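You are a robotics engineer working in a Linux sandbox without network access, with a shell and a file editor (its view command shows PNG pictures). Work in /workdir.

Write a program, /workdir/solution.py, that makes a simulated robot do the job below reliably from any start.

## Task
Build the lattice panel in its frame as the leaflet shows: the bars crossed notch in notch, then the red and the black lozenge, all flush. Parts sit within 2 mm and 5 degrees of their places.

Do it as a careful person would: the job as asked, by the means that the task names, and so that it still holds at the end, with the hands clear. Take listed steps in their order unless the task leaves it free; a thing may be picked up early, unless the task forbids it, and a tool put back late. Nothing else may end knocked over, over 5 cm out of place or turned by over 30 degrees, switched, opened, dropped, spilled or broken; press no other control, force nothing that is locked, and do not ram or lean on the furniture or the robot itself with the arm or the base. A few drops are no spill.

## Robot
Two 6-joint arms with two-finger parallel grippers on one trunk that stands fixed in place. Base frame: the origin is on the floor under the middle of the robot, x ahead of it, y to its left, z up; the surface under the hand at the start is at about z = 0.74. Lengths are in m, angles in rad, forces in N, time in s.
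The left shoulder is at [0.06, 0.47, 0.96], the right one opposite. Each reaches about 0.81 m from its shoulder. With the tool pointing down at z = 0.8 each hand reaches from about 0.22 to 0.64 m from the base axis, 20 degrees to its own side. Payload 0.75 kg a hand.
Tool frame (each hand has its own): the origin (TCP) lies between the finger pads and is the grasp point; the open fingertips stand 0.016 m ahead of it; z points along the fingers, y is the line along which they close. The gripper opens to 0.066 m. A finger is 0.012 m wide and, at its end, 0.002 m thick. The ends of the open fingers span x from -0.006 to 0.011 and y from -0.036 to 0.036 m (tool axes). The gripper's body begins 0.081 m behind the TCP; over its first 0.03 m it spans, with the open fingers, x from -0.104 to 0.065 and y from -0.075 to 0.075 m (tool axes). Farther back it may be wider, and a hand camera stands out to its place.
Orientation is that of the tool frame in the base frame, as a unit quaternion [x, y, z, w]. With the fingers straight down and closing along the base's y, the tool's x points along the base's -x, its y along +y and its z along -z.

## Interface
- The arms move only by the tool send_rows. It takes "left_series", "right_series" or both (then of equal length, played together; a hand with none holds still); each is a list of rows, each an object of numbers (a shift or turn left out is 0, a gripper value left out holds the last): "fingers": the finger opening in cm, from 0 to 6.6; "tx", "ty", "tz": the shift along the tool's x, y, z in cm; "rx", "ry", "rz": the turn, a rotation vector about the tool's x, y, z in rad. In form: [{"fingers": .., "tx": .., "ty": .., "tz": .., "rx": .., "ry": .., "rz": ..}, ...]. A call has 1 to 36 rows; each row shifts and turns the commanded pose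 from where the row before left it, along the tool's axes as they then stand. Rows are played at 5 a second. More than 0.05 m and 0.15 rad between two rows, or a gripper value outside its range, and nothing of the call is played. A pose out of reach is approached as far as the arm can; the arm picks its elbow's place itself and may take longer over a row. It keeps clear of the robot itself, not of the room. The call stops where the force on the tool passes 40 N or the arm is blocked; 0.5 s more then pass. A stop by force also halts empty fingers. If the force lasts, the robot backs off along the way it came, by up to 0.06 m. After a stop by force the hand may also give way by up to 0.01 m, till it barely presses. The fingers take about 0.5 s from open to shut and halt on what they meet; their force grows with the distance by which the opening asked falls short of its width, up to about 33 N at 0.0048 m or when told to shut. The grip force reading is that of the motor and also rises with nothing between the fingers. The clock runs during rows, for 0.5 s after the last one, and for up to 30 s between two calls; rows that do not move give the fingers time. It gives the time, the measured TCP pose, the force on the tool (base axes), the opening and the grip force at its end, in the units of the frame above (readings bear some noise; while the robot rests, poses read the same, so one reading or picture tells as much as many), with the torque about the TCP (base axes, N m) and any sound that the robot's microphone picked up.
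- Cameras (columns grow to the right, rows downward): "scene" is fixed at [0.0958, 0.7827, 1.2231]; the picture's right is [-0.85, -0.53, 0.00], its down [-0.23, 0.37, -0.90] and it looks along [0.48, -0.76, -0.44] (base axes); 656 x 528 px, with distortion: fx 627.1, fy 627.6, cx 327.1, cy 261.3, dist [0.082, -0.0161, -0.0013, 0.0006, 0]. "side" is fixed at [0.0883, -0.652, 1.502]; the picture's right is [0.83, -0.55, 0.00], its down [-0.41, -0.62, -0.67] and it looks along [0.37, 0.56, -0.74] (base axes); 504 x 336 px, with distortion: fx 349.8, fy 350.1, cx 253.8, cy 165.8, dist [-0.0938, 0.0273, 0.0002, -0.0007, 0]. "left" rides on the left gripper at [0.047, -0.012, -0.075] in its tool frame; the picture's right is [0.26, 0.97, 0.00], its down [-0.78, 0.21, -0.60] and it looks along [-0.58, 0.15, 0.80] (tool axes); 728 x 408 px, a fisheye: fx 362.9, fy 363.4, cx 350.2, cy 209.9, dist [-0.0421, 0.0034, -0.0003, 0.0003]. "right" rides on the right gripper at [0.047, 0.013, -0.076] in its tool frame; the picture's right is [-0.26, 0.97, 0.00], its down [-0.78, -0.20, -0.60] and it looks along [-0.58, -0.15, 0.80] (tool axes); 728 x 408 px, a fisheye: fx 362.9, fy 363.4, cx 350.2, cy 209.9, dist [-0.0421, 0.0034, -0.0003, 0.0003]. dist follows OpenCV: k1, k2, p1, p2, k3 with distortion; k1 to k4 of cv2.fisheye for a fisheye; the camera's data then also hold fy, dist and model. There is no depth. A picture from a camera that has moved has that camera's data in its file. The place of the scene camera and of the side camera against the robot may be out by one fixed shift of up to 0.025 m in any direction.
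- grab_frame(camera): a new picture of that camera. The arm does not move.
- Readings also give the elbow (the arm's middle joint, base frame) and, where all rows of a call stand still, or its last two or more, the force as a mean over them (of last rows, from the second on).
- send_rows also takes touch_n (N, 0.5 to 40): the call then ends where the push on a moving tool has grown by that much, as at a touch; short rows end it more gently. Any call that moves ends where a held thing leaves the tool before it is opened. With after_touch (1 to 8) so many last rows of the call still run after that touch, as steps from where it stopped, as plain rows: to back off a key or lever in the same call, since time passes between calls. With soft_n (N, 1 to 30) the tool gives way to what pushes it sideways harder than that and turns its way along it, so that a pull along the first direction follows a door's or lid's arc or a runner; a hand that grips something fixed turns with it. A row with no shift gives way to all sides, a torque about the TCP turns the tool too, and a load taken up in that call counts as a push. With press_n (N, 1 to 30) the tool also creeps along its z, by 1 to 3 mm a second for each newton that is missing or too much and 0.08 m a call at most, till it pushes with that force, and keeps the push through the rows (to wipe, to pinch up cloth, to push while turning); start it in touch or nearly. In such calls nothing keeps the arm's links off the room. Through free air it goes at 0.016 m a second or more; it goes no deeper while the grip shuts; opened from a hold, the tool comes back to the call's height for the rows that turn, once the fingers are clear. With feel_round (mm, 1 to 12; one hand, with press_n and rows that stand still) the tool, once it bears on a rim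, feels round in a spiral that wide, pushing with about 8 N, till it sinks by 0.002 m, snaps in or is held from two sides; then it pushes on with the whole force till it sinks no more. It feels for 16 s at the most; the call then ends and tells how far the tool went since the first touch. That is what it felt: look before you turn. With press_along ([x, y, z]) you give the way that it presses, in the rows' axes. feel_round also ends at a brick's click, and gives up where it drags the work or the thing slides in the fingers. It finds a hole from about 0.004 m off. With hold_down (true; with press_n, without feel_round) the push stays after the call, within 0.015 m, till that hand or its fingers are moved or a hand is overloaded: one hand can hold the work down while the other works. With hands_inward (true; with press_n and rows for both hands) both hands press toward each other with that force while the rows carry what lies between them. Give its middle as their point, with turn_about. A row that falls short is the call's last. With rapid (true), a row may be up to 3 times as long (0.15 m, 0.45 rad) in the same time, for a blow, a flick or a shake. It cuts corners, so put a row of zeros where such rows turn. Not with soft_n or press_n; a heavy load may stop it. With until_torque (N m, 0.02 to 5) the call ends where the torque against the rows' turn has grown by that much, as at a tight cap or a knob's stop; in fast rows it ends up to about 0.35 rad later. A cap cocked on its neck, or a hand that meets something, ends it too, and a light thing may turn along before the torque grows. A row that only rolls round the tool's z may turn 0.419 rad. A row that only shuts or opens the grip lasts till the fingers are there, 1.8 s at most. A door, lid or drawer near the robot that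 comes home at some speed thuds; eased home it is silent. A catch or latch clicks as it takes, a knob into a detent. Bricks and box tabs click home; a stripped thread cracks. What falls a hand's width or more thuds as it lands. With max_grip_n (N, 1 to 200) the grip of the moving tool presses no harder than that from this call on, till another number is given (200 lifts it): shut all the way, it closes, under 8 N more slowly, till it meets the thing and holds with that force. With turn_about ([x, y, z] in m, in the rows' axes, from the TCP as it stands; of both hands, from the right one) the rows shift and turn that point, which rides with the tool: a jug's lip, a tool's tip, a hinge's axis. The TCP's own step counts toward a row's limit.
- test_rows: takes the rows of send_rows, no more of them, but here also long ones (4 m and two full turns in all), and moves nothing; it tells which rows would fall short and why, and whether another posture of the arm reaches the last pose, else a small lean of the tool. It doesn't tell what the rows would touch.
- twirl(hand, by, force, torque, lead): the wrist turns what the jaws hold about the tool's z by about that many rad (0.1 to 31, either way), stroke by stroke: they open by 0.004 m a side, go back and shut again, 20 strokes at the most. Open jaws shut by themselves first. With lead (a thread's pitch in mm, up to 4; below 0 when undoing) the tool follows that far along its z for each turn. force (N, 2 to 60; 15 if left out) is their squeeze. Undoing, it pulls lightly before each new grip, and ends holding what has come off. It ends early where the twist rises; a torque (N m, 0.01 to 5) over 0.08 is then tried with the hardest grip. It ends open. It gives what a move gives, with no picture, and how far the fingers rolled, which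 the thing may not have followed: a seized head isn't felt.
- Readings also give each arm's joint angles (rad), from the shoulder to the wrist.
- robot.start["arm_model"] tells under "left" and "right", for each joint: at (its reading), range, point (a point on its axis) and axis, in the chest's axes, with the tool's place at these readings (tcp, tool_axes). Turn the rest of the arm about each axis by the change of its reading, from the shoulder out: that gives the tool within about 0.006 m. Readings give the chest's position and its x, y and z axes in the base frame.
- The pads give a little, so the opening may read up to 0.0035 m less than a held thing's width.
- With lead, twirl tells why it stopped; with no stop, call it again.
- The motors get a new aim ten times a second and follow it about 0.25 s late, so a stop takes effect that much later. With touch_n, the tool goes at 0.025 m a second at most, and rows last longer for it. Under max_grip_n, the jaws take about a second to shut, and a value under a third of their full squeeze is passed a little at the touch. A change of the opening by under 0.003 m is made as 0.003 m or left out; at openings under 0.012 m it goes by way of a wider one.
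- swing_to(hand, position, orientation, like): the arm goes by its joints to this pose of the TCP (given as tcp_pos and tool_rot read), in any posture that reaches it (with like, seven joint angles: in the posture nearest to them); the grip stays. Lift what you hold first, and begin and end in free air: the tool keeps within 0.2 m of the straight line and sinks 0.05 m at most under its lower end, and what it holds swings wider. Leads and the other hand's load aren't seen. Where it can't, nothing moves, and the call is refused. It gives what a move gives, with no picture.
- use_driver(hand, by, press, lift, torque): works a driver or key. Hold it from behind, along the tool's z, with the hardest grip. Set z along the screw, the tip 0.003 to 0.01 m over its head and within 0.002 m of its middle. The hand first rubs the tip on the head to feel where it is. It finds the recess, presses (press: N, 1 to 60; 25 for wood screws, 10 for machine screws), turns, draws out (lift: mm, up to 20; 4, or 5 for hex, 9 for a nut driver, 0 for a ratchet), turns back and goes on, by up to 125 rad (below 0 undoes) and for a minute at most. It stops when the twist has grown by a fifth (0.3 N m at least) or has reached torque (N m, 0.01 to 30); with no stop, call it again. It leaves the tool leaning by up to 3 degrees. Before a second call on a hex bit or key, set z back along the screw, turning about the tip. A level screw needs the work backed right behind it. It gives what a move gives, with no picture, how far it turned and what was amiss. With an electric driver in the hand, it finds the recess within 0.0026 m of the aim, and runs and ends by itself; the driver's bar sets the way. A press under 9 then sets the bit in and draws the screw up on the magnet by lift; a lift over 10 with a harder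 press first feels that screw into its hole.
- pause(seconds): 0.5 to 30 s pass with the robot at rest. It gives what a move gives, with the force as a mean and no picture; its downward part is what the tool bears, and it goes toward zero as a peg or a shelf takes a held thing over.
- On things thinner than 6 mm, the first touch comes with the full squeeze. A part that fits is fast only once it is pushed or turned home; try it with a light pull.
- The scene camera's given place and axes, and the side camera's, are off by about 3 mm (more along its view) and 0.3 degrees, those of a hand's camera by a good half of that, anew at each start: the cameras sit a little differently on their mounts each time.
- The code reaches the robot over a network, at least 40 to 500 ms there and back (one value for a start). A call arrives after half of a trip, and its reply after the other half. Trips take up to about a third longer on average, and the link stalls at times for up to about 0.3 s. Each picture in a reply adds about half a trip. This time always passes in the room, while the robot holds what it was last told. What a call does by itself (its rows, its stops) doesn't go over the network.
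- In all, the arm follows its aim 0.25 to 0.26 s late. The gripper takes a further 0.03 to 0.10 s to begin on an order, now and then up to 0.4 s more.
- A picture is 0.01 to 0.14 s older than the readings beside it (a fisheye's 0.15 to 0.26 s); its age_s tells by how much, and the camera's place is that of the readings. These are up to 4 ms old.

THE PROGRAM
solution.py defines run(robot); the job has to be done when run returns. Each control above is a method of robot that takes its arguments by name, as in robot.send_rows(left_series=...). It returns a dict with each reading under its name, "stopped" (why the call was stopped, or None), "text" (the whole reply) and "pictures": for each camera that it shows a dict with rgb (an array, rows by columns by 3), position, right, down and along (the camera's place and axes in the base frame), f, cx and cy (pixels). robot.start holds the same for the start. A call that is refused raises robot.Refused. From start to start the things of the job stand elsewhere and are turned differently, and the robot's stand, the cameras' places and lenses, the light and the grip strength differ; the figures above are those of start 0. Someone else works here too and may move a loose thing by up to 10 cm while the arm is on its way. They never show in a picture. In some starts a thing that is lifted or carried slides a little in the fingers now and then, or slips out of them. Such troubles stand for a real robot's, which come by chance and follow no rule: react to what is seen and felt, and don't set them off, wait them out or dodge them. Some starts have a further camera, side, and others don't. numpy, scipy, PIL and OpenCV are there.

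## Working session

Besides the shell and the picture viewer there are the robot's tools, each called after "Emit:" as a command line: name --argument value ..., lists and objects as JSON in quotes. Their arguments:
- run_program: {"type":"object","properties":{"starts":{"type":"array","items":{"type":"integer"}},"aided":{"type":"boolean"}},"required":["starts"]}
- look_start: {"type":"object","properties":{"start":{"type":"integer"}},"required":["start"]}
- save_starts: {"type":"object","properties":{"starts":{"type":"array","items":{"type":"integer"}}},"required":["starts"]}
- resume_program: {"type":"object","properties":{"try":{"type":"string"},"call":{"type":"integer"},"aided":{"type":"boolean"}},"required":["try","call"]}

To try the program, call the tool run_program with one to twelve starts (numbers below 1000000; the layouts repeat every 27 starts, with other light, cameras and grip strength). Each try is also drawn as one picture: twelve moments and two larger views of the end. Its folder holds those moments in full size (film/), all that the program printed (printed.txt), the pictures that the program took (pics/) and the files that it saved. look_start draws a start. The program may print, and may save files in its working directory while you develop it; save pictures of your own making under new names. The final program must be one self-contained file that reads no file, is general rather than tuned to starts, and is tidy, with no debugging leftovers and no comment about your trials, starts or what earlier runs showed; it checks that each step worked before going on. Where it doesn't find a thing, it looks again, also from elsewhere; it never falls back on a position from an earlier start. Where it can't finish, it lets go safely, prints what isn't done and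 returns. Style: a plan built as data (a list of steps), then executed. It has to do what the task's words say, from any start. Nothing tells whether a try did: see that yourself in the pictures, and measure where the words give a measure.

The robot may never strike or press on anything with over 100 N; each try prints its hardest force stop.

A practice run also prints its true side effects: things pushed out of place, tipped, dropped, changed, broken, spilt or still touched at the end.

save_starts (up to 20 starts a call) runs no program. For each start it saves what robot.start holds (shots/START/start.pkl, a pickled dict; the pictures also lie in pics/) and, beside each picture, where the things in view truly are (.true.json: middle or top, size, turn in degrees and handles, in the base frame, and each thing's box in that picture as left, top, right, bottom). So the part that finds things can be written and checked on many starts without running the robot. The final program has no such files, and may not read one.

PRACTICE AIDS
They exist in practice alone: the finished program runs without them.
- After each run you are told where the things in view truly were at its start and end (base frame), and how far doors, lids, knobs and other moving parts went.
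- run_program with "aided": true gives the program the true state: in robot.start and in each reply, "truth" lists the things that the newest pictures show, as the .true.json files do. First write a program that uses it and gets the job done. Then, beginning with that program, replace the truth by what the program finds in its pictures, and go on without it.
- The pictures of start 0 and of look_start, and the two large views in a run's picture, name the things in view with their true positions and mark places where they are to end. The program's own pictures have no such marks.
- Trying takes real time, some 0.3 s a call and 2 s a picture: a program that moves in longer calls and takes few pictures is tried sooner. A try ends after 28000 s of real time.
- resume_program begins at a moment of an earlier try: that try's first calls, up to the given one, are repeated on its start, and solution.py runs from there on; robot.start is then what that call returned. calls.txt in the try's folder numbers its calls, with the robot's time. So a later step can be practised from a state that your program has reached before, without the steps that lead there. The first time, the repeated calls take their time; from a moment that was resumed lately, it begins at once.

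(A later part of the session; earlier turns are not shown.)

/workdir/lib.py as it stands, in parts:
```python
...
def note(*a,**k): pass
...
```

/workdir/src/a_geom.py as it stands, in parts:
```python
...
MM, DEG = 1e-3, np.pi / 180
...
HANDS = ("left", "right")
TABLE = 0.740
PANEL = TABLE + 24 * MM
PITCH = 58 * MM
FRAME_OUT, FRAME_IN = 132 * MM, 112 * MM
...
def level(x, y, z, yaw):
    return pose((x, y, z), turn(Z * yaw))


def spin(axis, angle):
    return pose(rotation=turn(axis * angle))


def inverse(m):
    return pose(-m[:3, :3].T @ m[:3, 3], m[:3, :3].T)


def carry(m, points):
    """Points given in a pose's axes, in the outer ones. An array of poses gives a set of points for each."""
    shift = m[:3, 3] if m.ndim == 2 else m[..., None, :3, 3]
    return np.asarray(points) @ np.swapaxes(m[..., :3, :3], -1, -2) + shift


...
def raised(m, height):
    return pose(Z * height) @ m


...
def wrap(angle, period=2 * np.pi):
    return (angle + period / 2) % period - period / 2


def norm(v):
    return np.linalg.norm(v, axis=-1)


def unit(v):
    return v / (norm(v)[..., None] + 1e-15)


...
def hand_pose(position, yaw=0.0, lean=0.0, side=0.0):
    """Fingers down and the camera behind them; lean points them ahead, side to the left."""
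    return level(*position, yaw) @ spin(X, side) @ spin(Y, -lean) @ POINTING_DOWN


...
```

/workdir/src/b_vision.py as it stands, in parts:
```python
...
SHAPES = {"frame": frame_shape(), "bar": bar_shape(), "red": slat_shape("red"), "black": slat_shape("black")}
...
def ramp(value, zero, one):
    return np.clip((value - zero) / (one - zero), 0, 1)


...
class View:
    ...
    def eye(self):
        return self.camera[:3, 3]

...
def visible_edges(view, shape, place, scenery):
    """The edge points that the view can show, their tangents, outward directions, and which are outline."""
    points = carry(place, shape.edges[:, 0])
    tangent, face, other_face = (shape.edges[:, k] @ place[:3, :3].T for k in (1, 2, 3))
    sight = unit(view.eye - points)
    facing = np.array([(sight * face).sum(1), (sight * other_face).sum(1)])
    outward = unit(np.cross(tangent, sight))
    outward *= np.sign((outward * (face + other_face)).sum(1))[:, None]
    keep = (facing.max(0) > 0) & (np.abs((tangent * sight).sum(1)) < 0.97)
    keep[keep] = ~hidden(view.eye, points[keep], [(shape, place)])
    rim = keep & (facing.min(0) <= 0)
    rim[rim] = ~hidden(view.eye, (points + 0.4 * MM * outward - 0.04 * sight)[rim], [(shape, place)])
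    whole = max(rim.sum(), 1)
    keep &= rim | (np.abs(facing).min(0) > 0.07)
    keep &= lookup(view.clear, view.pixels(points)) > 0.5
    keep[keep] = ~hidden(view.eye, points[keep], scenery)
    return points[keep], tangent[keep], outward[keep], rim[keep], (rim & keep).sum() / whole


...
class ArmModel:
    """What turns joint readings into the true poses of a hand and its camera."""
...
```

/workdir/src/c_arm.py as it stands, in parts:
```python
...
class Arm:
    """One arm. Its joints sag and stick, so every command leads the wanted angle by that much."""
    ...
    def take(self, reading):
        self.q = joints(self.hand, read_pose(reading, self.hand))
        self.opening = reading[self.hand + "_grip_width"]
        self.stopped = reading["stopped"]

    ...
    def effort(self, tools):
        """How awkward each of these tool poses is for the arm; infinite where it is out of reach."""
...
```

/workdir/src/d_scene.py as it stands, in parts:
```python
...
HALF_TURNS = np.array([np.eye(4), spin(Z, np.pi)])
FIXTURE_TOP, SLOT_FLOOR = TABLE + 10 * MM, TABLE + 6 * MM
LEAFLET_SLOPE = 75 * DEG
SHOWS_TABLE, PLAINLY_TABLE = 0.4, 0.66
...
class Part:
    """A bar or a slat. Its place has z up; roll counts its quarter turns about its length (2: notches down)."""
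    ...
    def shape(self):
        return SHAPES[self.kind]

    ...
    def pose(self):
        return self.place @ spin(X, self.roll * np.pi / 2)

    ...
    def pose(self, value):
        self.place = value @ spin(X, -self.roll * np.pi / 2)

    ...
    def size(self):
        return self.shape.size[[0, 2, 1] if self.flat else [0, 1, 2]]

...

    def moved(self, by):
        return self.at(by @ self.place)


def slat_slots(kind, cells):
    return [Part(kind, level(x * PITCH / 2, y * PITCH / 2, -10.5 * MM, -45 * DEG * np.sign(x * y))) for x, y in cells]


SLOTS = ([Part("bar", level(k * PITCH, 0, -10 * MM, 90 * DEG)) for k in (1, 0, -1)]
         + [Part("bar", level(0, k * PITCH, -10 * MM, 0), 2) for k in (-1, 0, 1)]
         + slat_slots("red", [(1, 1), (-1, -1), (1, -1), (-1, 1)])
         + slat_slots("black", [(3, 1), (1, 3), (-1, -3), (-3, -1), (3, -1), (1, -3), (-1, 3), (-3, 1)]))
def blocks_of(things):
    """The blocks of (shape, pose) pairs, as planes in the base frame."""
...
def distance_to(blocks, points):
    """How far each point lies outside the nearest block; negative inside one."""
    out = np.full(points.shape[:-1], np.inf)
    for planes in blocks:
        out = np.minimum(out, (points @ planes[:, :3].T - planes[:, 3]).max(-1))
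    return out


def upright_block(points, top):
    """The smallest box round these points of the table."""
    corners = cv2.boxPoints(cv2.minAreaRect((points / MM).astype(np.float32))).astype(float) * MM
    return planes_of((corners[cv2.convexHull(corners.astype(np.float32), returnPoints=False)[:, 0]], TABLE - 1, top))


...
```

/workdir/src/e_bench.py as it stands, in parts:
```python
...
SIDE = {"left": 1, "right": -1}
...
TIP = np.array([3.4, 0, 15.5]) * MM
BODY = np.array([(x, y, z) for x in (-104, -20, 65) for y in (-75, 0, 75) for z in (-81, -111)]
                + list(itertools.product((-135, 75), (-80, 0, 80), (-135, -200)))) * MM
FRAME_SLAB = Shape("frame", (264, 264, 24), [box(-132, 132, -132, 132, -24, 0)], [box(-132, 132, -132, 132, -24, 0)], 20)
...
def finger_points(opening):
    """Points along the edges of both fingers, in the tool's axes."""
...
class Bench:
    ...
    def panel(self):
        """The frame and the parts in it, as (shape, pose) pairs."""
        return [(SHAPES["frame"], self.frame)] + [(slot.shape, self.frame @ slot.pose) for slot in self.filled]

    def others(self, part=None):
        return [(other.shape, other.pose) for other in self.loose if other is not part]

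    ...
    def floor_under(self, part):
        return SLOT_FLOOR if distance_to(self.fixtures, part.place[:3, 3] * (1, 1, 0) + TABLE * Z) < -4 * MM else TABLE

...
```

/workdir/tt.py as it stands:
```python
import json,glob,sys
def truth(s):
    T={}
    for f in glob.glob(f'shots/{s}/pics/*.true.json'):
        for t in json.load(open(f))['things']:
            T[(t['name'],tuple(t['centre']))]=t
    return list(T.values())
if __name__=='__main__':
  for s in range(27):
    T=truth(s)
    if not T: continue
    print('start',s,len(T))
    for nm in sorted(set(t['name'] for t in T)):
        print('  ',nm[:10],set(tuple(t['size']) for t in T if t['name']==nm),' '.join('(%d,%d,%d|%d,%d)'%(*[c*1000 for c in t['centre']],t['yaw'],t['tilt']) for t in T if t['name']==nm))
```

View /workdir/v/b.png

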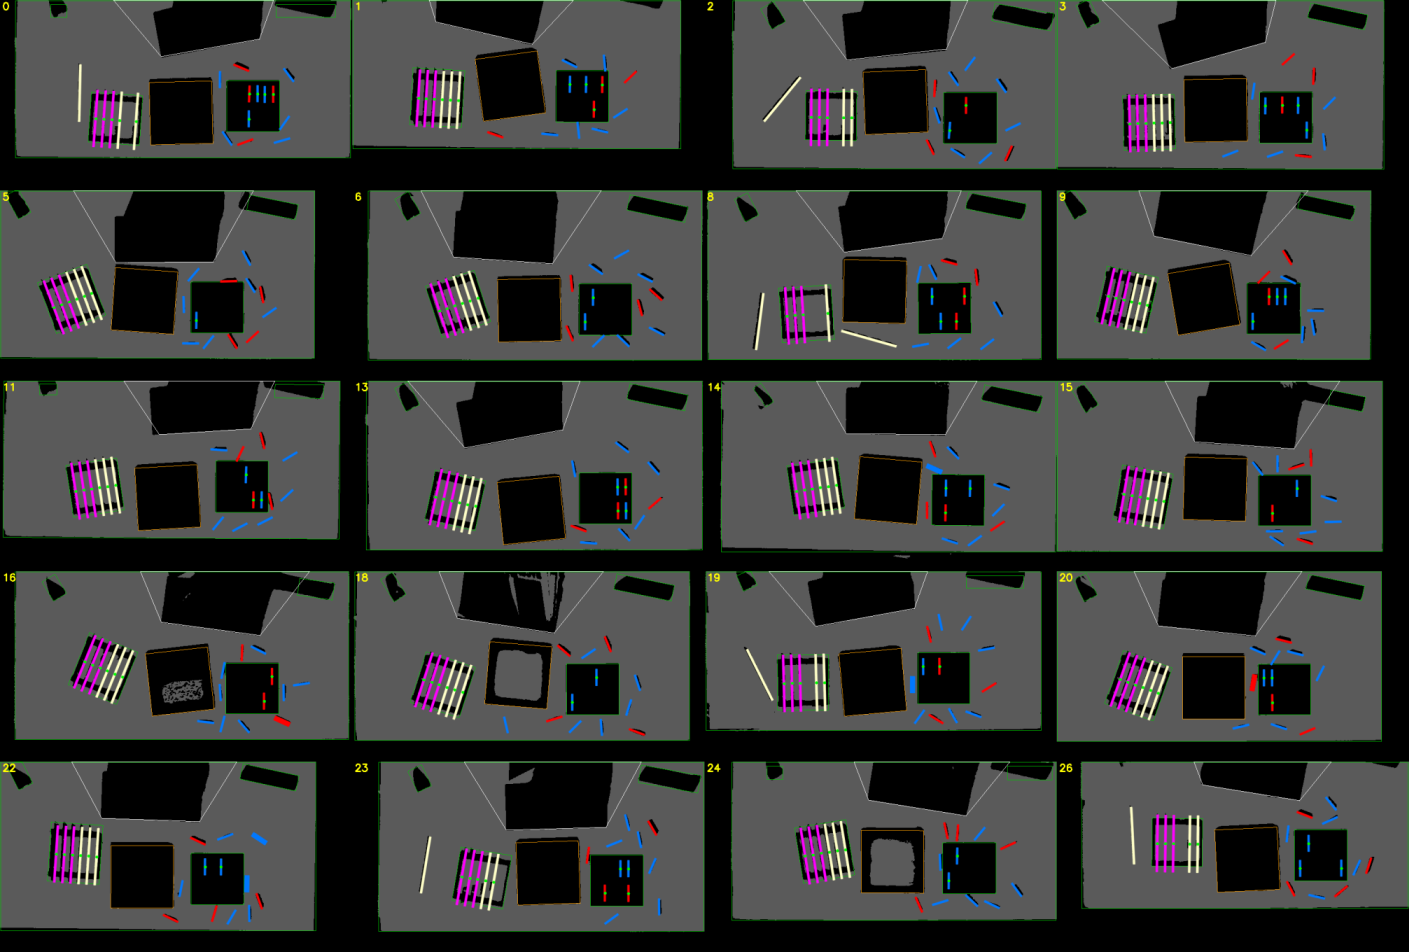

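View /workdir/v/a.png

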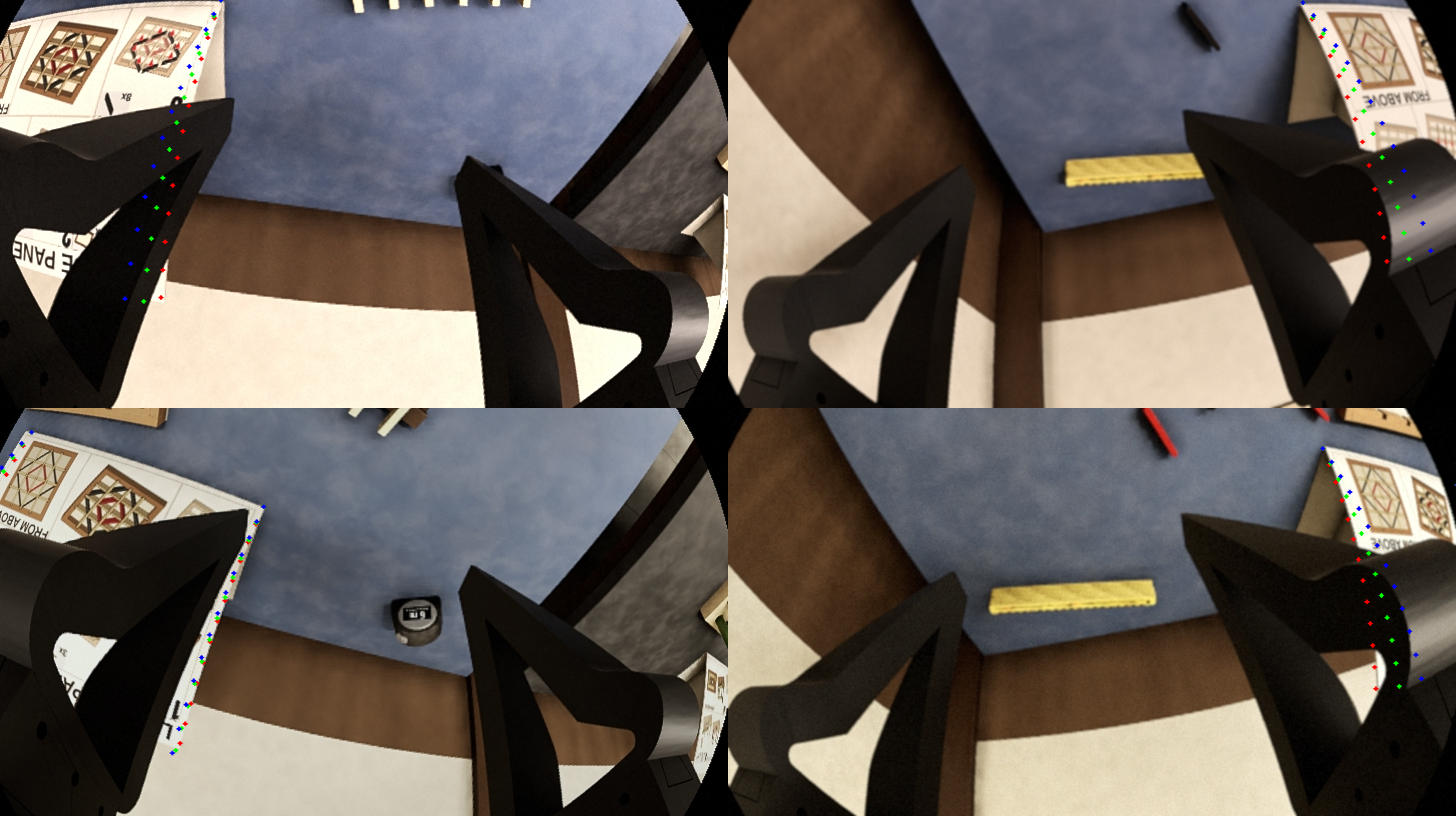

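```bash
cd /workdir && sed -i 's/LEAFLET_SLOPE = 75/LEAFLET_SLOPE = 65/' src/d_scene.py && python3 - <<'E'
p='src/b_vision.py';s=open(p).read()
s=s.replace('''    whole = max(rim.sum(), 1)
''','''    if shape.cue in ("red", "black"):   # lacquer mirrors the room where it is seen at a slant
        rim &= ~((facing > 0) & (facing < 0.25)).any(0)
    whole = max(rim.sum(), 1)
''')
open(p,'w').write(s)
p='src/d_scene.py';s=open(p).read()
s=s.replace('''    def moved(self, by):
        return self.at(by @ self.place)
''','''    def moved(self, by):
        return self.at(by @ self.place)

    def turned(self):
        """The same part, with its place's x the other way."""
        return Part(self.kind, self.place @ HALF_TURNS[1], -self.roll % 4)
''')
open(p,'w').write(s)
E
cat > src/f_routes.py <<'E'


# ---------------------------------------------------------------- choosing grips and routes
# Every choice has a cost: about 1 is a little awkward, and infinite cannot be done.

LEANS = np.arange(-25, 46, 5) * DEG
RELAY_COST, HANDOVER_COST, SLIDE_COST = 2.5, 8.0, 30.0
RELEASE = 15 * MM


def grip_pose(offset, height, lean):
    """The tool's pose in a part's place, with the fingertips at this offset and height."""
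    return hand_pose((offset, 0, height), 0, lean) @ pose(-TIP)


def grips(part):
    """Tool poses in a part's place and their costs: a row for each point to hold it by, a column for each lean."""
    if part.flat:
        points = [(-29, 7, 0)] if part.kind == "bar" else [(-18, 6, 0)]
        lean_costs = np.where((LEANS > 0) & (LEANS < 32 * DEG), np.abs(LEANS - 15 * DEG) * 3, np.inf)
    else:
        points = ([(-29, 8, 0), (29, 8, 0.4), (-87, 8, 4)] if part.kind == "bar" else
                  [(-4, 9, 0), (-4, 6.5, 0.3), (1, 9, 0.15), (1, 6.5, 0.4), (-14, 7, 1)])
        lean_costs = np.maximum(LEANS / (35 * DEG), -LEANS / (22 * DEG)) ** 2 + 1.5 * ramp(LEANS, 35 * DEG, 45 * DEG)
    poses = [[grip_pose(offset * MM, part.size[2] / 2 - depth * MM, lean) for lean in LEANS] for offset, depth, _ in points]
    return np.array(poses), np.array(points)[:, 2:] + lean_costs


def hand_costs(bench, arm, tools):
    """The arm's effort at these poses, as far as the gripper's body stays clear of the work and the leaflet."""
    cost = arm.effort(tools)
    reached = np.isfinite(cost)
    body = carry(tools[reached], BODY)
    clear = (body[..., 2].min(-1) > PANEL + 8 * MM) & (distance_to(bench.leaflet, body).min(-1) > 10 * MM)
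    cost[reached] += np.where(clear, 0, np.inf)
    return cost


def crowding(blocks, points):
    """The cost of sets of points coming close to the blocks."""
    middle = points.reshape(-1, 3).mean(0)
    reach = norm(points - middle).max() + 5 * MM
    nearest = distance_to([b for b in blocks if distance_to([b], middle) < reach], points).min(-1)
    return np.where(nearest > -2 * MM, 6 * ramp(nearest, 2.5 * MM, -2 * MM) ** 2, np.inf)


def ways_to_take(bench, arm, part):
    """Cost, tool pose and opening for each grip, either way round. A slat may be turned by the closing fingers."""
    poses, base = grips(part)
    obstacles = bench.obstacles(part)
    best, tools, openings = np.full((2,) + base.shape, np.inf), np.zeros((2,) + poses.shape), np.zeros((2,) + base.shape)
    turnable = part.kind != "bar" and not part.flat and bench.floor_under(part) == TABLE
    options = [(0, 15, 0), (0, 7, 0.8)] + [(t, 15 + abs(t) * 0.55, 1 + (t / 28) ** 2) for t in (15, -15, 30, -30, 45, -45) if turnable]
    for twist, play, extra in options:
        twisted = spin(Z, twist * DEG) @ poses
        twisted[..., :3, 3] += (carry(poses, [TIP]) - carry(twisted, [TIP]))[..., 0, :]
        candidates = (part.place @ HALF_TURNS)[:, None, None] @ twisted
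        opening = part.size[1] + play * MM
        cost = base + extra + hand_costs(bench, arm, candidates)
        better = cost < best
        if better.any():
            cost[better] += crowding(obstacles, carry(candidates[better], finger_points(opening)))
            if twist:
                swung = raised(part.place @ spin(Z, twist * DEG), 3 * MM)
                cost += crowding(obstacles, carry(swung, part.outline))
            better = cost < best
            best[better], tools[better], openings[better] = cost[better], candidates[better], opening
    return best, tools, openings


def seat_crowding(slot, poses):
    """The cost of the fingers being hemmed in at a slot, for each of these tool poses in it, either way round."""
    around = [(SHAPES["frame"], np.eye(4))] + [(other.shape, other.pose) for other in SLOTS[:6] if other is not slot]
    local = (slot.place @ HALF_TURNS).reshape((2,) + (1,) * (poses.ndim - 2) + (4, 4)) @ poses
    return local, crowding(blocks_of(around), carry(local, finger_points(RELEASE - 4 * MM)))


def seat_costs(bench, arm, slot, poses):
    local, cost = seat_crowding(slot, poses)
    return cost + hand_costs(bench, arm, bench.frame @ local)


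def free_spots(bench, part, avoid=()):
    """Level places on the table where a part can stand with room for the fingers, and their costs."""
    xs, ys = np.meshgrid(np.arange(0.25, 0.7, 0.016), np.arange(-0.56, 0.6, 0.02))
    middles = np.c_[xs.ravel(), ys.ravel(), np.full(xs.size, TABLE + 3 * MM)]
    room = bench.room(middles, part)
    places = np.array([spin(Z, yaw) for yaw in np.arange(0, 180, 15) * DEG])[None].repeat((room > 21 * MM).sum(), 0)
    places[..., :3, 3] = middles[room > 21 * MM, None]
    axis = carry(places, np.linspace(-0.5, 0.5, 9)[:, None] * X * part.size[0])
    least = np.minimum(bench.room(axis, part), distance_to(avoid, axis)).min(-1)
    places[..., 2, 3] = TABLE + part.size[2] / 2
    cost = ramp(least, 30 * MM, 12 * MM) + 1.5 * ramp(-distance_to(bench.table, axis).max(-1), 50 * MM, 12 * MM)
    return places[least > 12 * MM], cost[least > 12 * MM]


def spot_costs(bench, arm, spots, poses):
    """The cost of each of these tool poses at each spot, either way round: an array of 2 by spots by poses."""
    return hand_costs(bench, arm, (spots @ HALF_TURNS[:, None])[:, :, None] @ poses)


class Relay:
    """The spots where a part may be stood on its way to a slot, and the cost of going on from each."""

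    def __init__(self, bench, slot, part=None):
        poses, base = grips(slot)
        self.spots, self.onward = free_spots(bench, part or slot)
        self.direct = {hand: seat_costs(bench, arm, slot, poses).min(0) for hand, arm in bench.arms.items()}
        self.at_spots = {hand: spot_costs(bench, arm, self.spots, poses[0]).min(0) for hand, arm in bench.arms.items()}
        self.onward += RELAY_COST + np.min([(self.at_spots[h] + (base + self.direct[h]).min(0)).min(1) for h in HANDS], 0)

    def finish(self, hand):
        """For each grip of this hand, the least cost of getting the part into the slot."""
        return np.minimum(self.direct[hand], (self.at_spots[hand] + self.onward[:, None]).min(0, initial=np.inf))


@dataclass
class Take:
    cost: float
    arm: Arm
    part: Part
    grip: np.ndarray = None     # the tool's pose in the part's place; None where the part has to be slid clear first
    opening: float = 0.0


def roll_after_handover(giver, roll):
    return (roll - SIDE[giver.hand]) % 4


def best_take(bench, part, roll, finish):
    """The cheapest way to take a part that is to end with this roll, given each hand's further costs by grip."""
    takes = []
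    for hand, arm in bench.arms.items():
        cost, tools, openings = ways_to_take(bench, arm, part)
        if part.flat:
            ends = np.array([roll_after_handover(arm, way.roll) for way in (part, part.turned())])
            cost += np.where((ends == roll) | (part.kind != "bar"), HANDOVER_COST, np.inf)[:, None, None]
            takes.append(Take(SLIDE_COST + slide_pose(bench, arm, part)[0], arm, part))
        else:
            cost += finish(hand) if part.roll == roll else np.inf
        at = np.unravel_index(cost.argmin(), cost.shape)
        takes.append(Take(cost[at], arm, part, inverse(part.place) @ tools[at], openings[at]))
    return min(takes, key=lambda take: take.cost)


def slide_pose(bench, arm, part):
    """The cost and the tool's pose for resting the shut fingertips on top of a part."""
    top = part.place[:3, 3] + Z * part.size[2] / 2
    options = list(itertools.product(np.arange(-90, 91, 15) * DEG, np.arange(0, 41, 10) * DEG))
    tools = np.array([hand_pose(top, yaw, lean) @ pose(-TIP) for yaw, lean in options])
    cost = hand_costs(bench, arm, tools) + np.array(options)[:, 1] * 2 + crowding(bench.obstacles(part), carry(tools, finger_points(0)))
    return cost.min(), tools[cost.argmin()]


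# ---------------------------------------------------------------- where the frame can go

FRAME_RIM = np.concatenate([carry(spin(Z, k * np.pi / 2), [(FRAME_OUT, y, -20 * MM) for y in np.linspace(-1, 1, 45) * FRAME_OUT])
                            for k in range(4)])
RAIL_GRIPS = np.array([spin(Z, k * np.pi / 2) @ level(122 * MM, along * PITCH / 2, 0, 90 * DEG) @ half @ grip_pose(0, -10 * MM, lean * DEG)
                       for k in range(4) for along in (-3, -1, 1, 3) for half in HALF_TURNS for lean in (-15, 0, 15, 30)])
RAIL_OPENING = 32 * MM


def swept_block(bench, shift):
    corners = carry(bench.frame, FRAME_RIM)[:, :2]
    return upright_block(np.concatenate([corners, corners + shift[:2]]), PANEL)


def in_the_way(bench, shift):
    """The loose parts that the frame would meet on this shift."""
    steps = np.linspace(0, 1, 2 + int(norm(shift) / 0.02))[1:, None, None] * shift
    back, slab = inverse(bench.frame), FRAME_SLAB.blocks
    room = lambda points: distance_to(slab, carry(back, points) * (1, 1, 0) - 10 * MM * Z).min()
    outlines = [(part, carry(part.place, part.outline)) for part in bench.loose]
    return [part for part, points in outlines if room(points - steps) < min(9 * MM, room(points) - 1 * MM)]


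def can_shift(bench, shift):
    """Whether the frame stays on the table and clear of the fixtures on this shift."""
    rim = carry(bench.frame, FRAME_RIM)
    room = lambda points: np.minimum(distance_to(bench.fixtures, points), distance_to(bench.leaflet, points)).min()
    path = rim + np.linspace(0, 1, 2 + int(norm(shift) / 0.02))[1:, None, None] * shift
    return distance_to(bench.table, rim + shift).max() < 35 * MM and room(path) > min(10 * MM, room(rim) - 2 * MM)


def rail_grip(bench, shift):
    """The cost, the arm and its grip on a rail for shifting the frame. A pull in line with its middle is best."""
    tools = bench.frame @ RAIL_GRIPS
    arm_of_force = tools[:, :3, 3] + tools[:, :3, :3] @ TIP - bench.frame[:3, 3]
    cost = (np.cross(arm_of_force, unit(shift))[:, 2] / 0.045) ** 2 + (arm_of_force @ shift < 0) + (1 + tools[:, 2, 2]) * 5
    beside = finger_points(RAIL_OPENING)
    blocks = np.concatenate([blocks_of(bench.panel()[1:] + bench.others()), bench.fixtures])
    cost += crowding(blocks, carry(tools, beside)) + crowding(bench.fixtures, carry(pose(shift) @ tools, beside))
    totals = [(cost + hand_costs(bench, arm, tools) + hand_costs(bench, arm, pose(shift) @ tools), arm) for arm in bench.arms.values()]
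    total, arm = min(totals, key=lambda option: option[0].min())
    return total.min(), arm, RAIL_GRIPS[total.argmin()]


def best_shift(bench, slots):
    """The shift of the frame, maybe none, that best brings these slots within reach; the first one has to be."""
    shifts = [np.array([x, y, 0]) * MM for x in range(-200, 31, 10) for y in range(-120, 121, 10) if np.hypot(x, y) > 15]
    shifts = np.array([np.zeros(3)] + [shift for shift in shifts if can_shift(bench, shift)])
    frames = np.array([pose(shift) @ bench.frame for shift in shifts])
    totals = np.where(norm(shifts) > 0, 3 + 25 * norm(shifts), 0)
    for slot in slots:
        poses, base = grips(slot)
        local, cost = seat_crowding(slot, poses)
        usable = np.isfinite(cost + base)
        tools = frames[:, None] @ local[usable]
        costs = [(hand_costs(bench, arm, tools) + (cost + base)[usable]).min(1)
                 + RELAY_COST * (hand == ("right" if slot.kind == "bar" else "left")) * (2 if slot.kind == "bar" else 0.7)
                 for hand, arm in bench.arms.items()]
        totals += np.minimum(np.min(costs, 0), 1000 if slot is slots[0] else 25)
    best, least = shifts[0], totals[0]
    for k in np.argsort(totals):
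        if totals[k] < least:
            total = totals[k] + sum(RELAY_COST * (4 if p.kind == "bar" or p.flat else 1) for p in in_the_way(bench, shifts[k]))
            total += rail_grip(bench, shifts[k])[0] if total < least else 0
            if total < least:
                best, least = shifts[k], total
    note("shift", shift=best, cost=least, unshifted=totals[0])  # dbg
    return best
E
cat > dev/d8.py <<'E'
from lib import *
import lib
NT=[];lib.note=lambda tag,**k:NT.append(k)
def load(s):
    d=pickle.load(open(f'v/bench{s}.pkl','rb'));arms={}
    for h in HANDS:
        a=arms[h]=Arm.__new__(Arm);a.hand=h;a.model=ArmModel(**d['M'][h]);a.held=None
    B=Bench(arms);B.frame=d['frame'];B.loose=[Part(**p) for p in d['loose']];B.fixtures,B.leaflet,B.table=d['fixtures'],d['leaflet'],d['table']
    n=B.leaflet[0,0];p=n[:3]*n[3]/1;f=unit(n[:3]*(1,1,0));d0=(n[3]-n[2]*TABLE)/norm(n[:2]);m=f*np.sin(LEAFLET_SLOPE)+Z*np.cos(LEAFLET_SLOPE);B.leaflet[0,0]=np.r_[m,m@(f*d0+Z*TABLE)]
    return B
if __name__=='__main__':
  for s in map(int,sys.argv[1:]):
    B=load(s);t=time.time();sh=best_shift(B,SLOTS);k=NT[-1]
    o='%d t%.1f F(%d,%d) shift(%d,%d) %.0f<%.0f blk %d'%(s,time.time()-t,*B.frame[:2,3]*1e3,*sh[:2]*1e3,k['cost'],k['unshifted'],len(in_the_way(B,sh)))
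    if norm(sh): o+=' grip %.1f'%rail_grip(B,sh)[0]
    B.frame=pose(sh)@B.frame;r=[]
    for sl in SLOTS:
        poses,base=grips(sl);c={h:(seat_costs(B,a,sl,poses).min(0)+base) for h,a in B.arms.items()};h=min(c,key=lambda h:c[h].min());at=np.unravel_index(c[h].argmin(),base.shape)
        r.append('%s%d%s'%(h[0],round(LEANS[at[1]]/DEG),' abcd'[at[0]].strip()) if np.isfinite(c[h].min()) else 'X')
    print(o,*r)
E
./r dev/d8.py 0 1 2 3 5 6 8 9 11 13 14 15 16 18 19 20 22 23 24 26
```

```text
0 t0.6 F(484,-1) shift(-80,10) 12<16 blk 0 grip 0.2 l10 l0 l0 r0 l0 l0 l0 l5 r5 r10 l10 l0 r0 l0 r15 r0 l0 r0
1 t0.7 F(597,94) shift(-140,-40) 25<132 blk 2 grip 0.3 l10 l0 l0 r10 l0 l0 l0 l5 r20 l0 l10 l0 r0 l0 r35c r15 l0 l0
2 t1.2 F(530,-43) shift(-170,10) 16<40 blk 1 grip 0.4 r0 l0 l0 r0 r0 r0 l5 l10 r0 r0 l10 l0 r0 l5 r0 r0 r5 r0
3 t1.1 F(495,91) shift(-140,-10) 18<44 blk 1 grip 0.4 l0 l0 l0 r0 l0 l0 l0 l0 l0 l0 l0 l0 l0 l0 l0 r0 l0 l0
5 t0.9 F(494,152) shift(-130,-10) 23<45 blk 0 grip 0.3 l0 l0 l0 l0 l0 l0 l0 l0 l0 l0 l0 l0 l0 l0 l0 l0 l0 l0
6 t1.1 F(455,15) shift(0,0) 10<10 blk 0 l20 l5 l0 r0 l5 l0 l10 l10 r15 l0 l20 l0 r0 l5 r25 r5 l0 r10
8 t1.4 F(534,43) shift(-30,-20) 22<52 blk 0 grip 0.2 l35 l15 l0 r10 l15 l0 l15 l15 r25 l0 l25 l5 r0 l5 r35c r15 l0 l0
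9 t1.0 F(501,141) shift(-130,-30) 19<48 blk 0 grip 0.3 l0 l0 l0 l0 l0 l0 l0 l0 l0 l0 l0 l0 l0 l0 l0 r10 l0 l0
11 t0.8 F(468,54) shift(-60,-20) 12<14 blk 0 grip 0.2 l0 l0 l0 r0 l0 l0 l0 l0 r10 l0 l5 l0 r0 l0 r20 r0 l0 r5
13 t0.8 F(414,6) shift(0,0) 7<7 blk 0 l10 l0 l0 r0 l0 l0 l5 l5 r5 r10 l10 l0 r0 l0 r15 r0 l0 r0
14 t1.3 F(498,-12) shift(-130,-10) 12<23 blk 0 grip 0.2 r0 r0 r0 r0 l0 l0 l5 l5 r0 r0 l10 l0 r0 l0 r0 r0 l0 r0
15 t1.3 F(503,93) shift(-140,-30) 15<45 blk 0 grip 0.2 l0 l0 r0 l0 l0 l0 l0 l0 r10 l0 l0 l0 l0 l0 r15 r0 l0 r10
16 t1.4 F(495,3) shift(-100,10) 15<19 blk 1 grip 0.1 l5 l0 l0 r0 l0 l0 l0 l5 r5 r5 l5 l0 r0 l0 r15 r0 l0 r0
18 t1.8 F(521,60) shift(-120,-40) 19<50 blk 2 grip 0.5 l5 r5 r0 r0 l0 l0 l0 l0 r5 l0 l10 l0 r0 l0 r15 r0 l0 r5
19 t0.8 F(492,51) shift(-90,-10) 13<21 blk 0 grip 0.5 l0 l0 l0 r0 l0 l0 l0 l0 r10 l0 l5 l0 r0 l0 r20 r0 l0 r5
20 t1.2 F(469,98) shift(-120,0) 19<23 blk 1 grip 0.6 l0 l0 l0 l0 l0 l0 l0 l0 l0 l0 l0 l0 l0 l0 l0 r5 l0 l0
22 t1.3 F(474,161) shift(-120,-60) 22<25 blk 2 grip 0.5 l0 l0 l0 l0 l0 l0 l0 l0 l0 l0 l0 l0 l0 l0 l0 r5 l0 l0
23 t0.8 F(491,-63) shift(-140,0) 14<29 blk 0 grip 0.5 r0 l5 l0 r0 r0 r0 l10 r0 r0 r0 r0 l0 r0 l10 r0 r0 r0 r0
24 t1.1 F(538,-31) shift(-140,10) 17<61 blk 1 grip 0.6 r5 r0 r0 r0 r0 l0 l5 l10 r0 r0 l15 l0 r0 l5 r10 r0 l0 r0
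26 t0.8 F(546,-41) shift(-100,40) 16<1056 blk 0 grip 0.6 l20 l5 l0 r0 r10 l0 l10 r0 r10 r10 l20 l0 r0 l5 r20 r0 l0 r5
```

```bash
cd /workdir && sed -i 's/3 + 25 \* norm(shifts), 0)/10 + 50 * norm(shifts), 0)/; s/(2 if slot.kind == "bar" else 0.7)/(2 if slot.kind == "bar" else 0.4)/' src/f_routes.py && sed -i 's/h=min(c,key=lambda h:c\[h\].min())/h=min(c,key=lambda h:c[h].min()+(5*(h=="right") if sl.kind=="bar" else h=="left"))/' dev/d8.py && ./r dev/d8.py 0 1 2 3 5 6 8 9 11 13 14 15 16 18 19 20 22 23 24 26
cat > dev/d9.py <<'E'
from dev.d8 import *
for s in map(int,sys.argv[1:]):
    B=load(s);sh=best_shift(B,SLOTS);B.frame=pose(sh)@B.frame;t=time.time();r=[]
    for sl in SLOTS:
        R=Relay(B,sl);T=min((best_take(B,p,sl.roll,R.finish) for p in B.loose if p.kind==sl.kind),key=lambda t:t.cost)
        if not np.isfinite(T.cost): r.append('X');continue
        if T.grip is None: r.append('slide')
        else:
            g=T.grip;y=g[:3,1];tw=wrap(np.arctan2(-y[0],y[1]),np.pi)/DEG;lean=np.arccos(-g[2,2].clip(-1,1))/DEG
            d=seat_costs(B,T.arm,sl,(spin(Z,-np.arctan2(-y[0],y[1]))@g)[None]).min()
            r.append('%s%.0f%s%s%s/%.1f'%(T.arm.hand[0],lean,'t%.0f'%tw if abs(tw)>1 else '','F'*T.part.flat,'' if d<4 else 'R',T.cost))
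        B.loose.remove(T.part);B.filled.append(sl)
    print(s,'t%.0f'%(time.time()-t),*r)
E
./r dev/d9.py 0 1 2 3 5 8 9 14 19 20 22 23 26
```

```text
0 t0.7 F(484,-1) shift(0,0) 14<14 blk 0 l30 l15 l5 l30b l20 l5 l15 r0 r15 r15 l25 l5 r0 r0 r25 r5 r30b r10
1 t0.8 F(597,94) shift(-140,-40) 32<126 blk 2 grip 0.3 l10 l0 l0 l15 l0 l0 l0 l5 r20 r25 l10 l0 r0 r0 r35c r15 l0 r15
2 t1.3 F(530,-43) shift(-160,10) 26<37 blk 1 grip 0.4 l10 l0 l0 l35 l5 l0 r0 r0 r0 r0 l10 l0 r0 r0 r0 r0 r5 r0
3 t1.2 F(495,91) shift(-80,-10) 25<38 blk 1 grip 0.3 l0 l0 l0 l0 l0 l0 l0 l0 r20 r25 l0 l0 r0 r-5 r30b r10 l0 r20
5 t0.9 F(494,152) shift(-30,10) 25<37 blk 0 grip 0.2 l0 l0 l0 l0 l0 l0 l0 l0 l0 l0 l0 l0 l0 l0 l10 l5 l0 l0
6 t1.1 F(455,15) shift(0,0) 7<7 blk 0 l20 l5 l0 l25 l5 l0 l10 r0 r15 r15 l20 l0 r0 r0 r25 r5 r30b r10
8 t1.3 F(534,43) shift(-30,-20) 26<47 blk 0 grip 0.2 l35 l15 l0 l35 l15 l0 l15 l15 r25 r25 l25 l5 r0 r-5 r35c r15 l0 r15
9 t0.9 F(501,141) shift(-120,-30) 25<40 blk 0 grip 0.3 l0 l0 l0 l0 l0 l0 l0 l0 r25 r25 l0 l0 r0 r-5 l0 r15 l0 r20
11 t0.8 F(468,54) shift(0,0) 10<10 blk 0 l10 l0 l0 l15 l0 l0 l5 l5 r25 r25 l15 l0 r0 r-5 r35c r15 l0 r15
13 t0.8 F(414,6) shift(0,0) 5<5 blk 0 l10 l0 l0 l25 l0 l0 l5 r0 r5 r10 l10 l0 r0 r0 r15 r0 r20 r0
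14 t1.2 F(498,-12) shift(-70,20) 20<20 blk 0 grip 0.3 l15 l0 l0 l20 l0 l0 l5 r0 r5 r10 l15 l0 r0 r0 r15 r0 r25 r5
15 t1.3 F(503,93) shift(-100,-30) 22<39 blk 0 grip 0.3 l0 l0 l0 l0 l0 l0 l0 r-10 r15 r20 l5 l0 r0 r0 r25 r5 l0 r15
16 t1.2 F(495,3) shift(0,0) 16<16 blk 0 l30 l15 l5 r5 l20 l5 l15 l20 r20 r20 l25 l5 r0 r0 r35c r10 r30b r10
18 t1.6 F(521,60) shift(-30,-20) 24<44 blk 0 grip 0.2 l30 l10 l0 l20 l5 l0 l10 l10 r25 r25 l25 l5 r-5 r-10 r35c r15 l0 r20
19 t0.8 F(492,51) shift(0,0) 16<16 blk 0 l20 l5 l0 l25 l5 l0 l10 l10 r25 r25 l20 l0 l20 l0 r40a r20 l0 r20
20 t1.1 F(469,98) shift(0,0) 17<17 blk 0 l5 l0 l0 l5 l0 l0 l0 l0 r35c l0 l10 l0 l5 l0 r45a r20 l0 r30b
22 t1.3 F(474,161) shift(0,0) 17<17 blk 0 l0 l0 l0 l0 l0 l0 l0 l0 l0 l0 l0 l0 l0 l0 l20d r35c l0 l0
23 t0.8 F(491,-63) shift(-120,-10) 24<27 blk 0 grip 0.5 l20 l10 l5 r0 l20 l0 r0 r0 r0 r0 r0 r-5 r0 r0 r0 r0 r0 r0
24 t1.1 F(538,-31) shift(-120,10) 26<59 blk 1 grip 0.5 l20 l5 l0 l35 l10 l0 l10 r0 r0 r5 l20 l0 r0 r0 r10 r0 r15 r0
26 t0.8 F(546,-41) shift(-100,40) 23<1053 blk 0 grip 0.6 l20 l5 l0 l35 l10 l0 l10 r0 r10 r10 l20 l0 r0 r0 r20 r0 r20 r5
0 t11 l30/1.6 l15/0.4 l5/0.1 l0R/3.8 l15/0.7 l5/0.0 r0R/3.9 r0/0.6 r15/0.5 r30/1.4 r0R/4.4 r0R/3.8 r0/0.1 r0/0.1 r25/0.8 r5/0.1 r30/1.4 r5/0.1
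1 t9 l10/0.1 l0/0.1 l0/0.1 l15/0.5 l0/0.0 l0/0.0 l20/3.0 r0R/5.5 r20/0.6 r20/0.6 r0R/5.4 r0R/6.6 r0/0.1 r5/0.3 r35/1.8 r20/0.5 r40t-15/4.6 r5/6.3
2 t14 l10/0.2 l0/0.1 l0/0.1 l35/2.8 l5/0.1 l0/0.0 r0/0.1 r5/0.1 r5/0.0 r5/0.0 r30R/3.6 r30R/3.5 r0/0.1 r0/0.1 r0/0.0 r0/0.0 r10/0.1 r5/0.2
3 t14 l0/0.1 l0/0.1 l0/0.1 l0/0.0 l0/0.0 l0/0.0 r0R/3.6 r5R/3.7 r20/0.4 r40t45/6.6 l25/0.9 r0R/3.1 r0/0.1 r5/0.3 r30/1.1 r10/0.1 r40/4.2 r20/8.4
5 t10 l0/0.1 l0/0.1 l0/0.1 l0/0.0 l0/0.0 l0/0.0 r0R/2.6 r0R/2.6 r0R/2.7 r5R/3.2 l0/0.1 l20/0.5 l25/1.2 r0R/2.5 l30/1.7 r30/1.3 r0R/2.6 X
8 t13 l35/2.1 l15/0.4 l0/0.1 l35/2.5 l10/0.6 l0/0.0 r0R/2.9 r0R/2.9 r25/0.8 r25/1.8 l30/1.0 r0R/2.8 r0/0.2 r5/0.4 r35/1.8 r15/0.2 r0R/2.8 r15/0.9
9 t12 l0/0.0 l0/0.0 l0/0.0 l0/0.0 l0/0.0 l0/0.0 l35/3.7 r0R/4.1 r25/0.6 r35t-45/8.1 l15/0.5 l25/2.8 r0/0.2 r5/0.4 r35/1.8 r10/0.4 r0R/3.4 r15/1.2
14 t13 l15/0.4 l0/0.1 l0/0.1 l15/0.5 l0/0.0 l0/0.0 r10R/3.8 r0/0.1 r5/0.5 r25/0.6 r10R/4.1 r10R/3.8 r0/0.1 r5/0.2 r15/0.2 r0/0.0 r25/1.2 slide
19 t10 l15/0.6 l5/0.1 l0/0.1 l20/1.9 l5/0.0 l0/0.0 r0R/3.2 r0R/3.2 r25/1.0 r35/1.6 l30/1.5 r0R/3.1 r5R/3.4 r0R/3.1 r40/4.4 r30t30/3.9 r45/6.2 r5FR/9.4
20 t14 l5/0.1 l0/0.1 l0/0.1 l5/0.0 l0/0.0 l0/0.0 r15R/2.9 r10R/3.2 r35t-15/2.8 r15FR/8.9 l10/0.1 r0R/2.7 r0R/2.8 r0R/2.7 r45/6.0 r20/0.4 r10R/2.9 r30/1.1
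22 t11 l0/0.1 l0/0.1 l0/0.1 l0/0.0 l0/0.0 l0/0.0 l0/0.2 r0R/2.7 l30t-15/2.5 r35R/4.3 l10/0.1 r0R/2.5 r0R/2.5 r5R/2.6 r0R/6.0 r35t-30/4.6 r15FR/8.0 slide
23 t12 l20/0.6 l10/0.2 l5/0.1 l0R/4.4 l15/1.1 l0/0.0 r0/0.1 r0/0.1 r15/0.2 r0/0.3 r0/0.3 r5/0.5 r0/0.1 r0/0.1 r0/0.0 r5/0.1 r5/0.3 r25/1.6
26 t10 l20/0.4 l5/0.2 l10/0.2 l35/2.3 l10/0.1 l0/0.0 r40R/8.1 r0/0.1 r10/0.1 r35t-45/5.9 r40R/7.7 r40R/7.9 r0/0.1 r0/0.1 r20/0.4 r0/0.0 r30t30/3.3 r40t-30R/8.1
```

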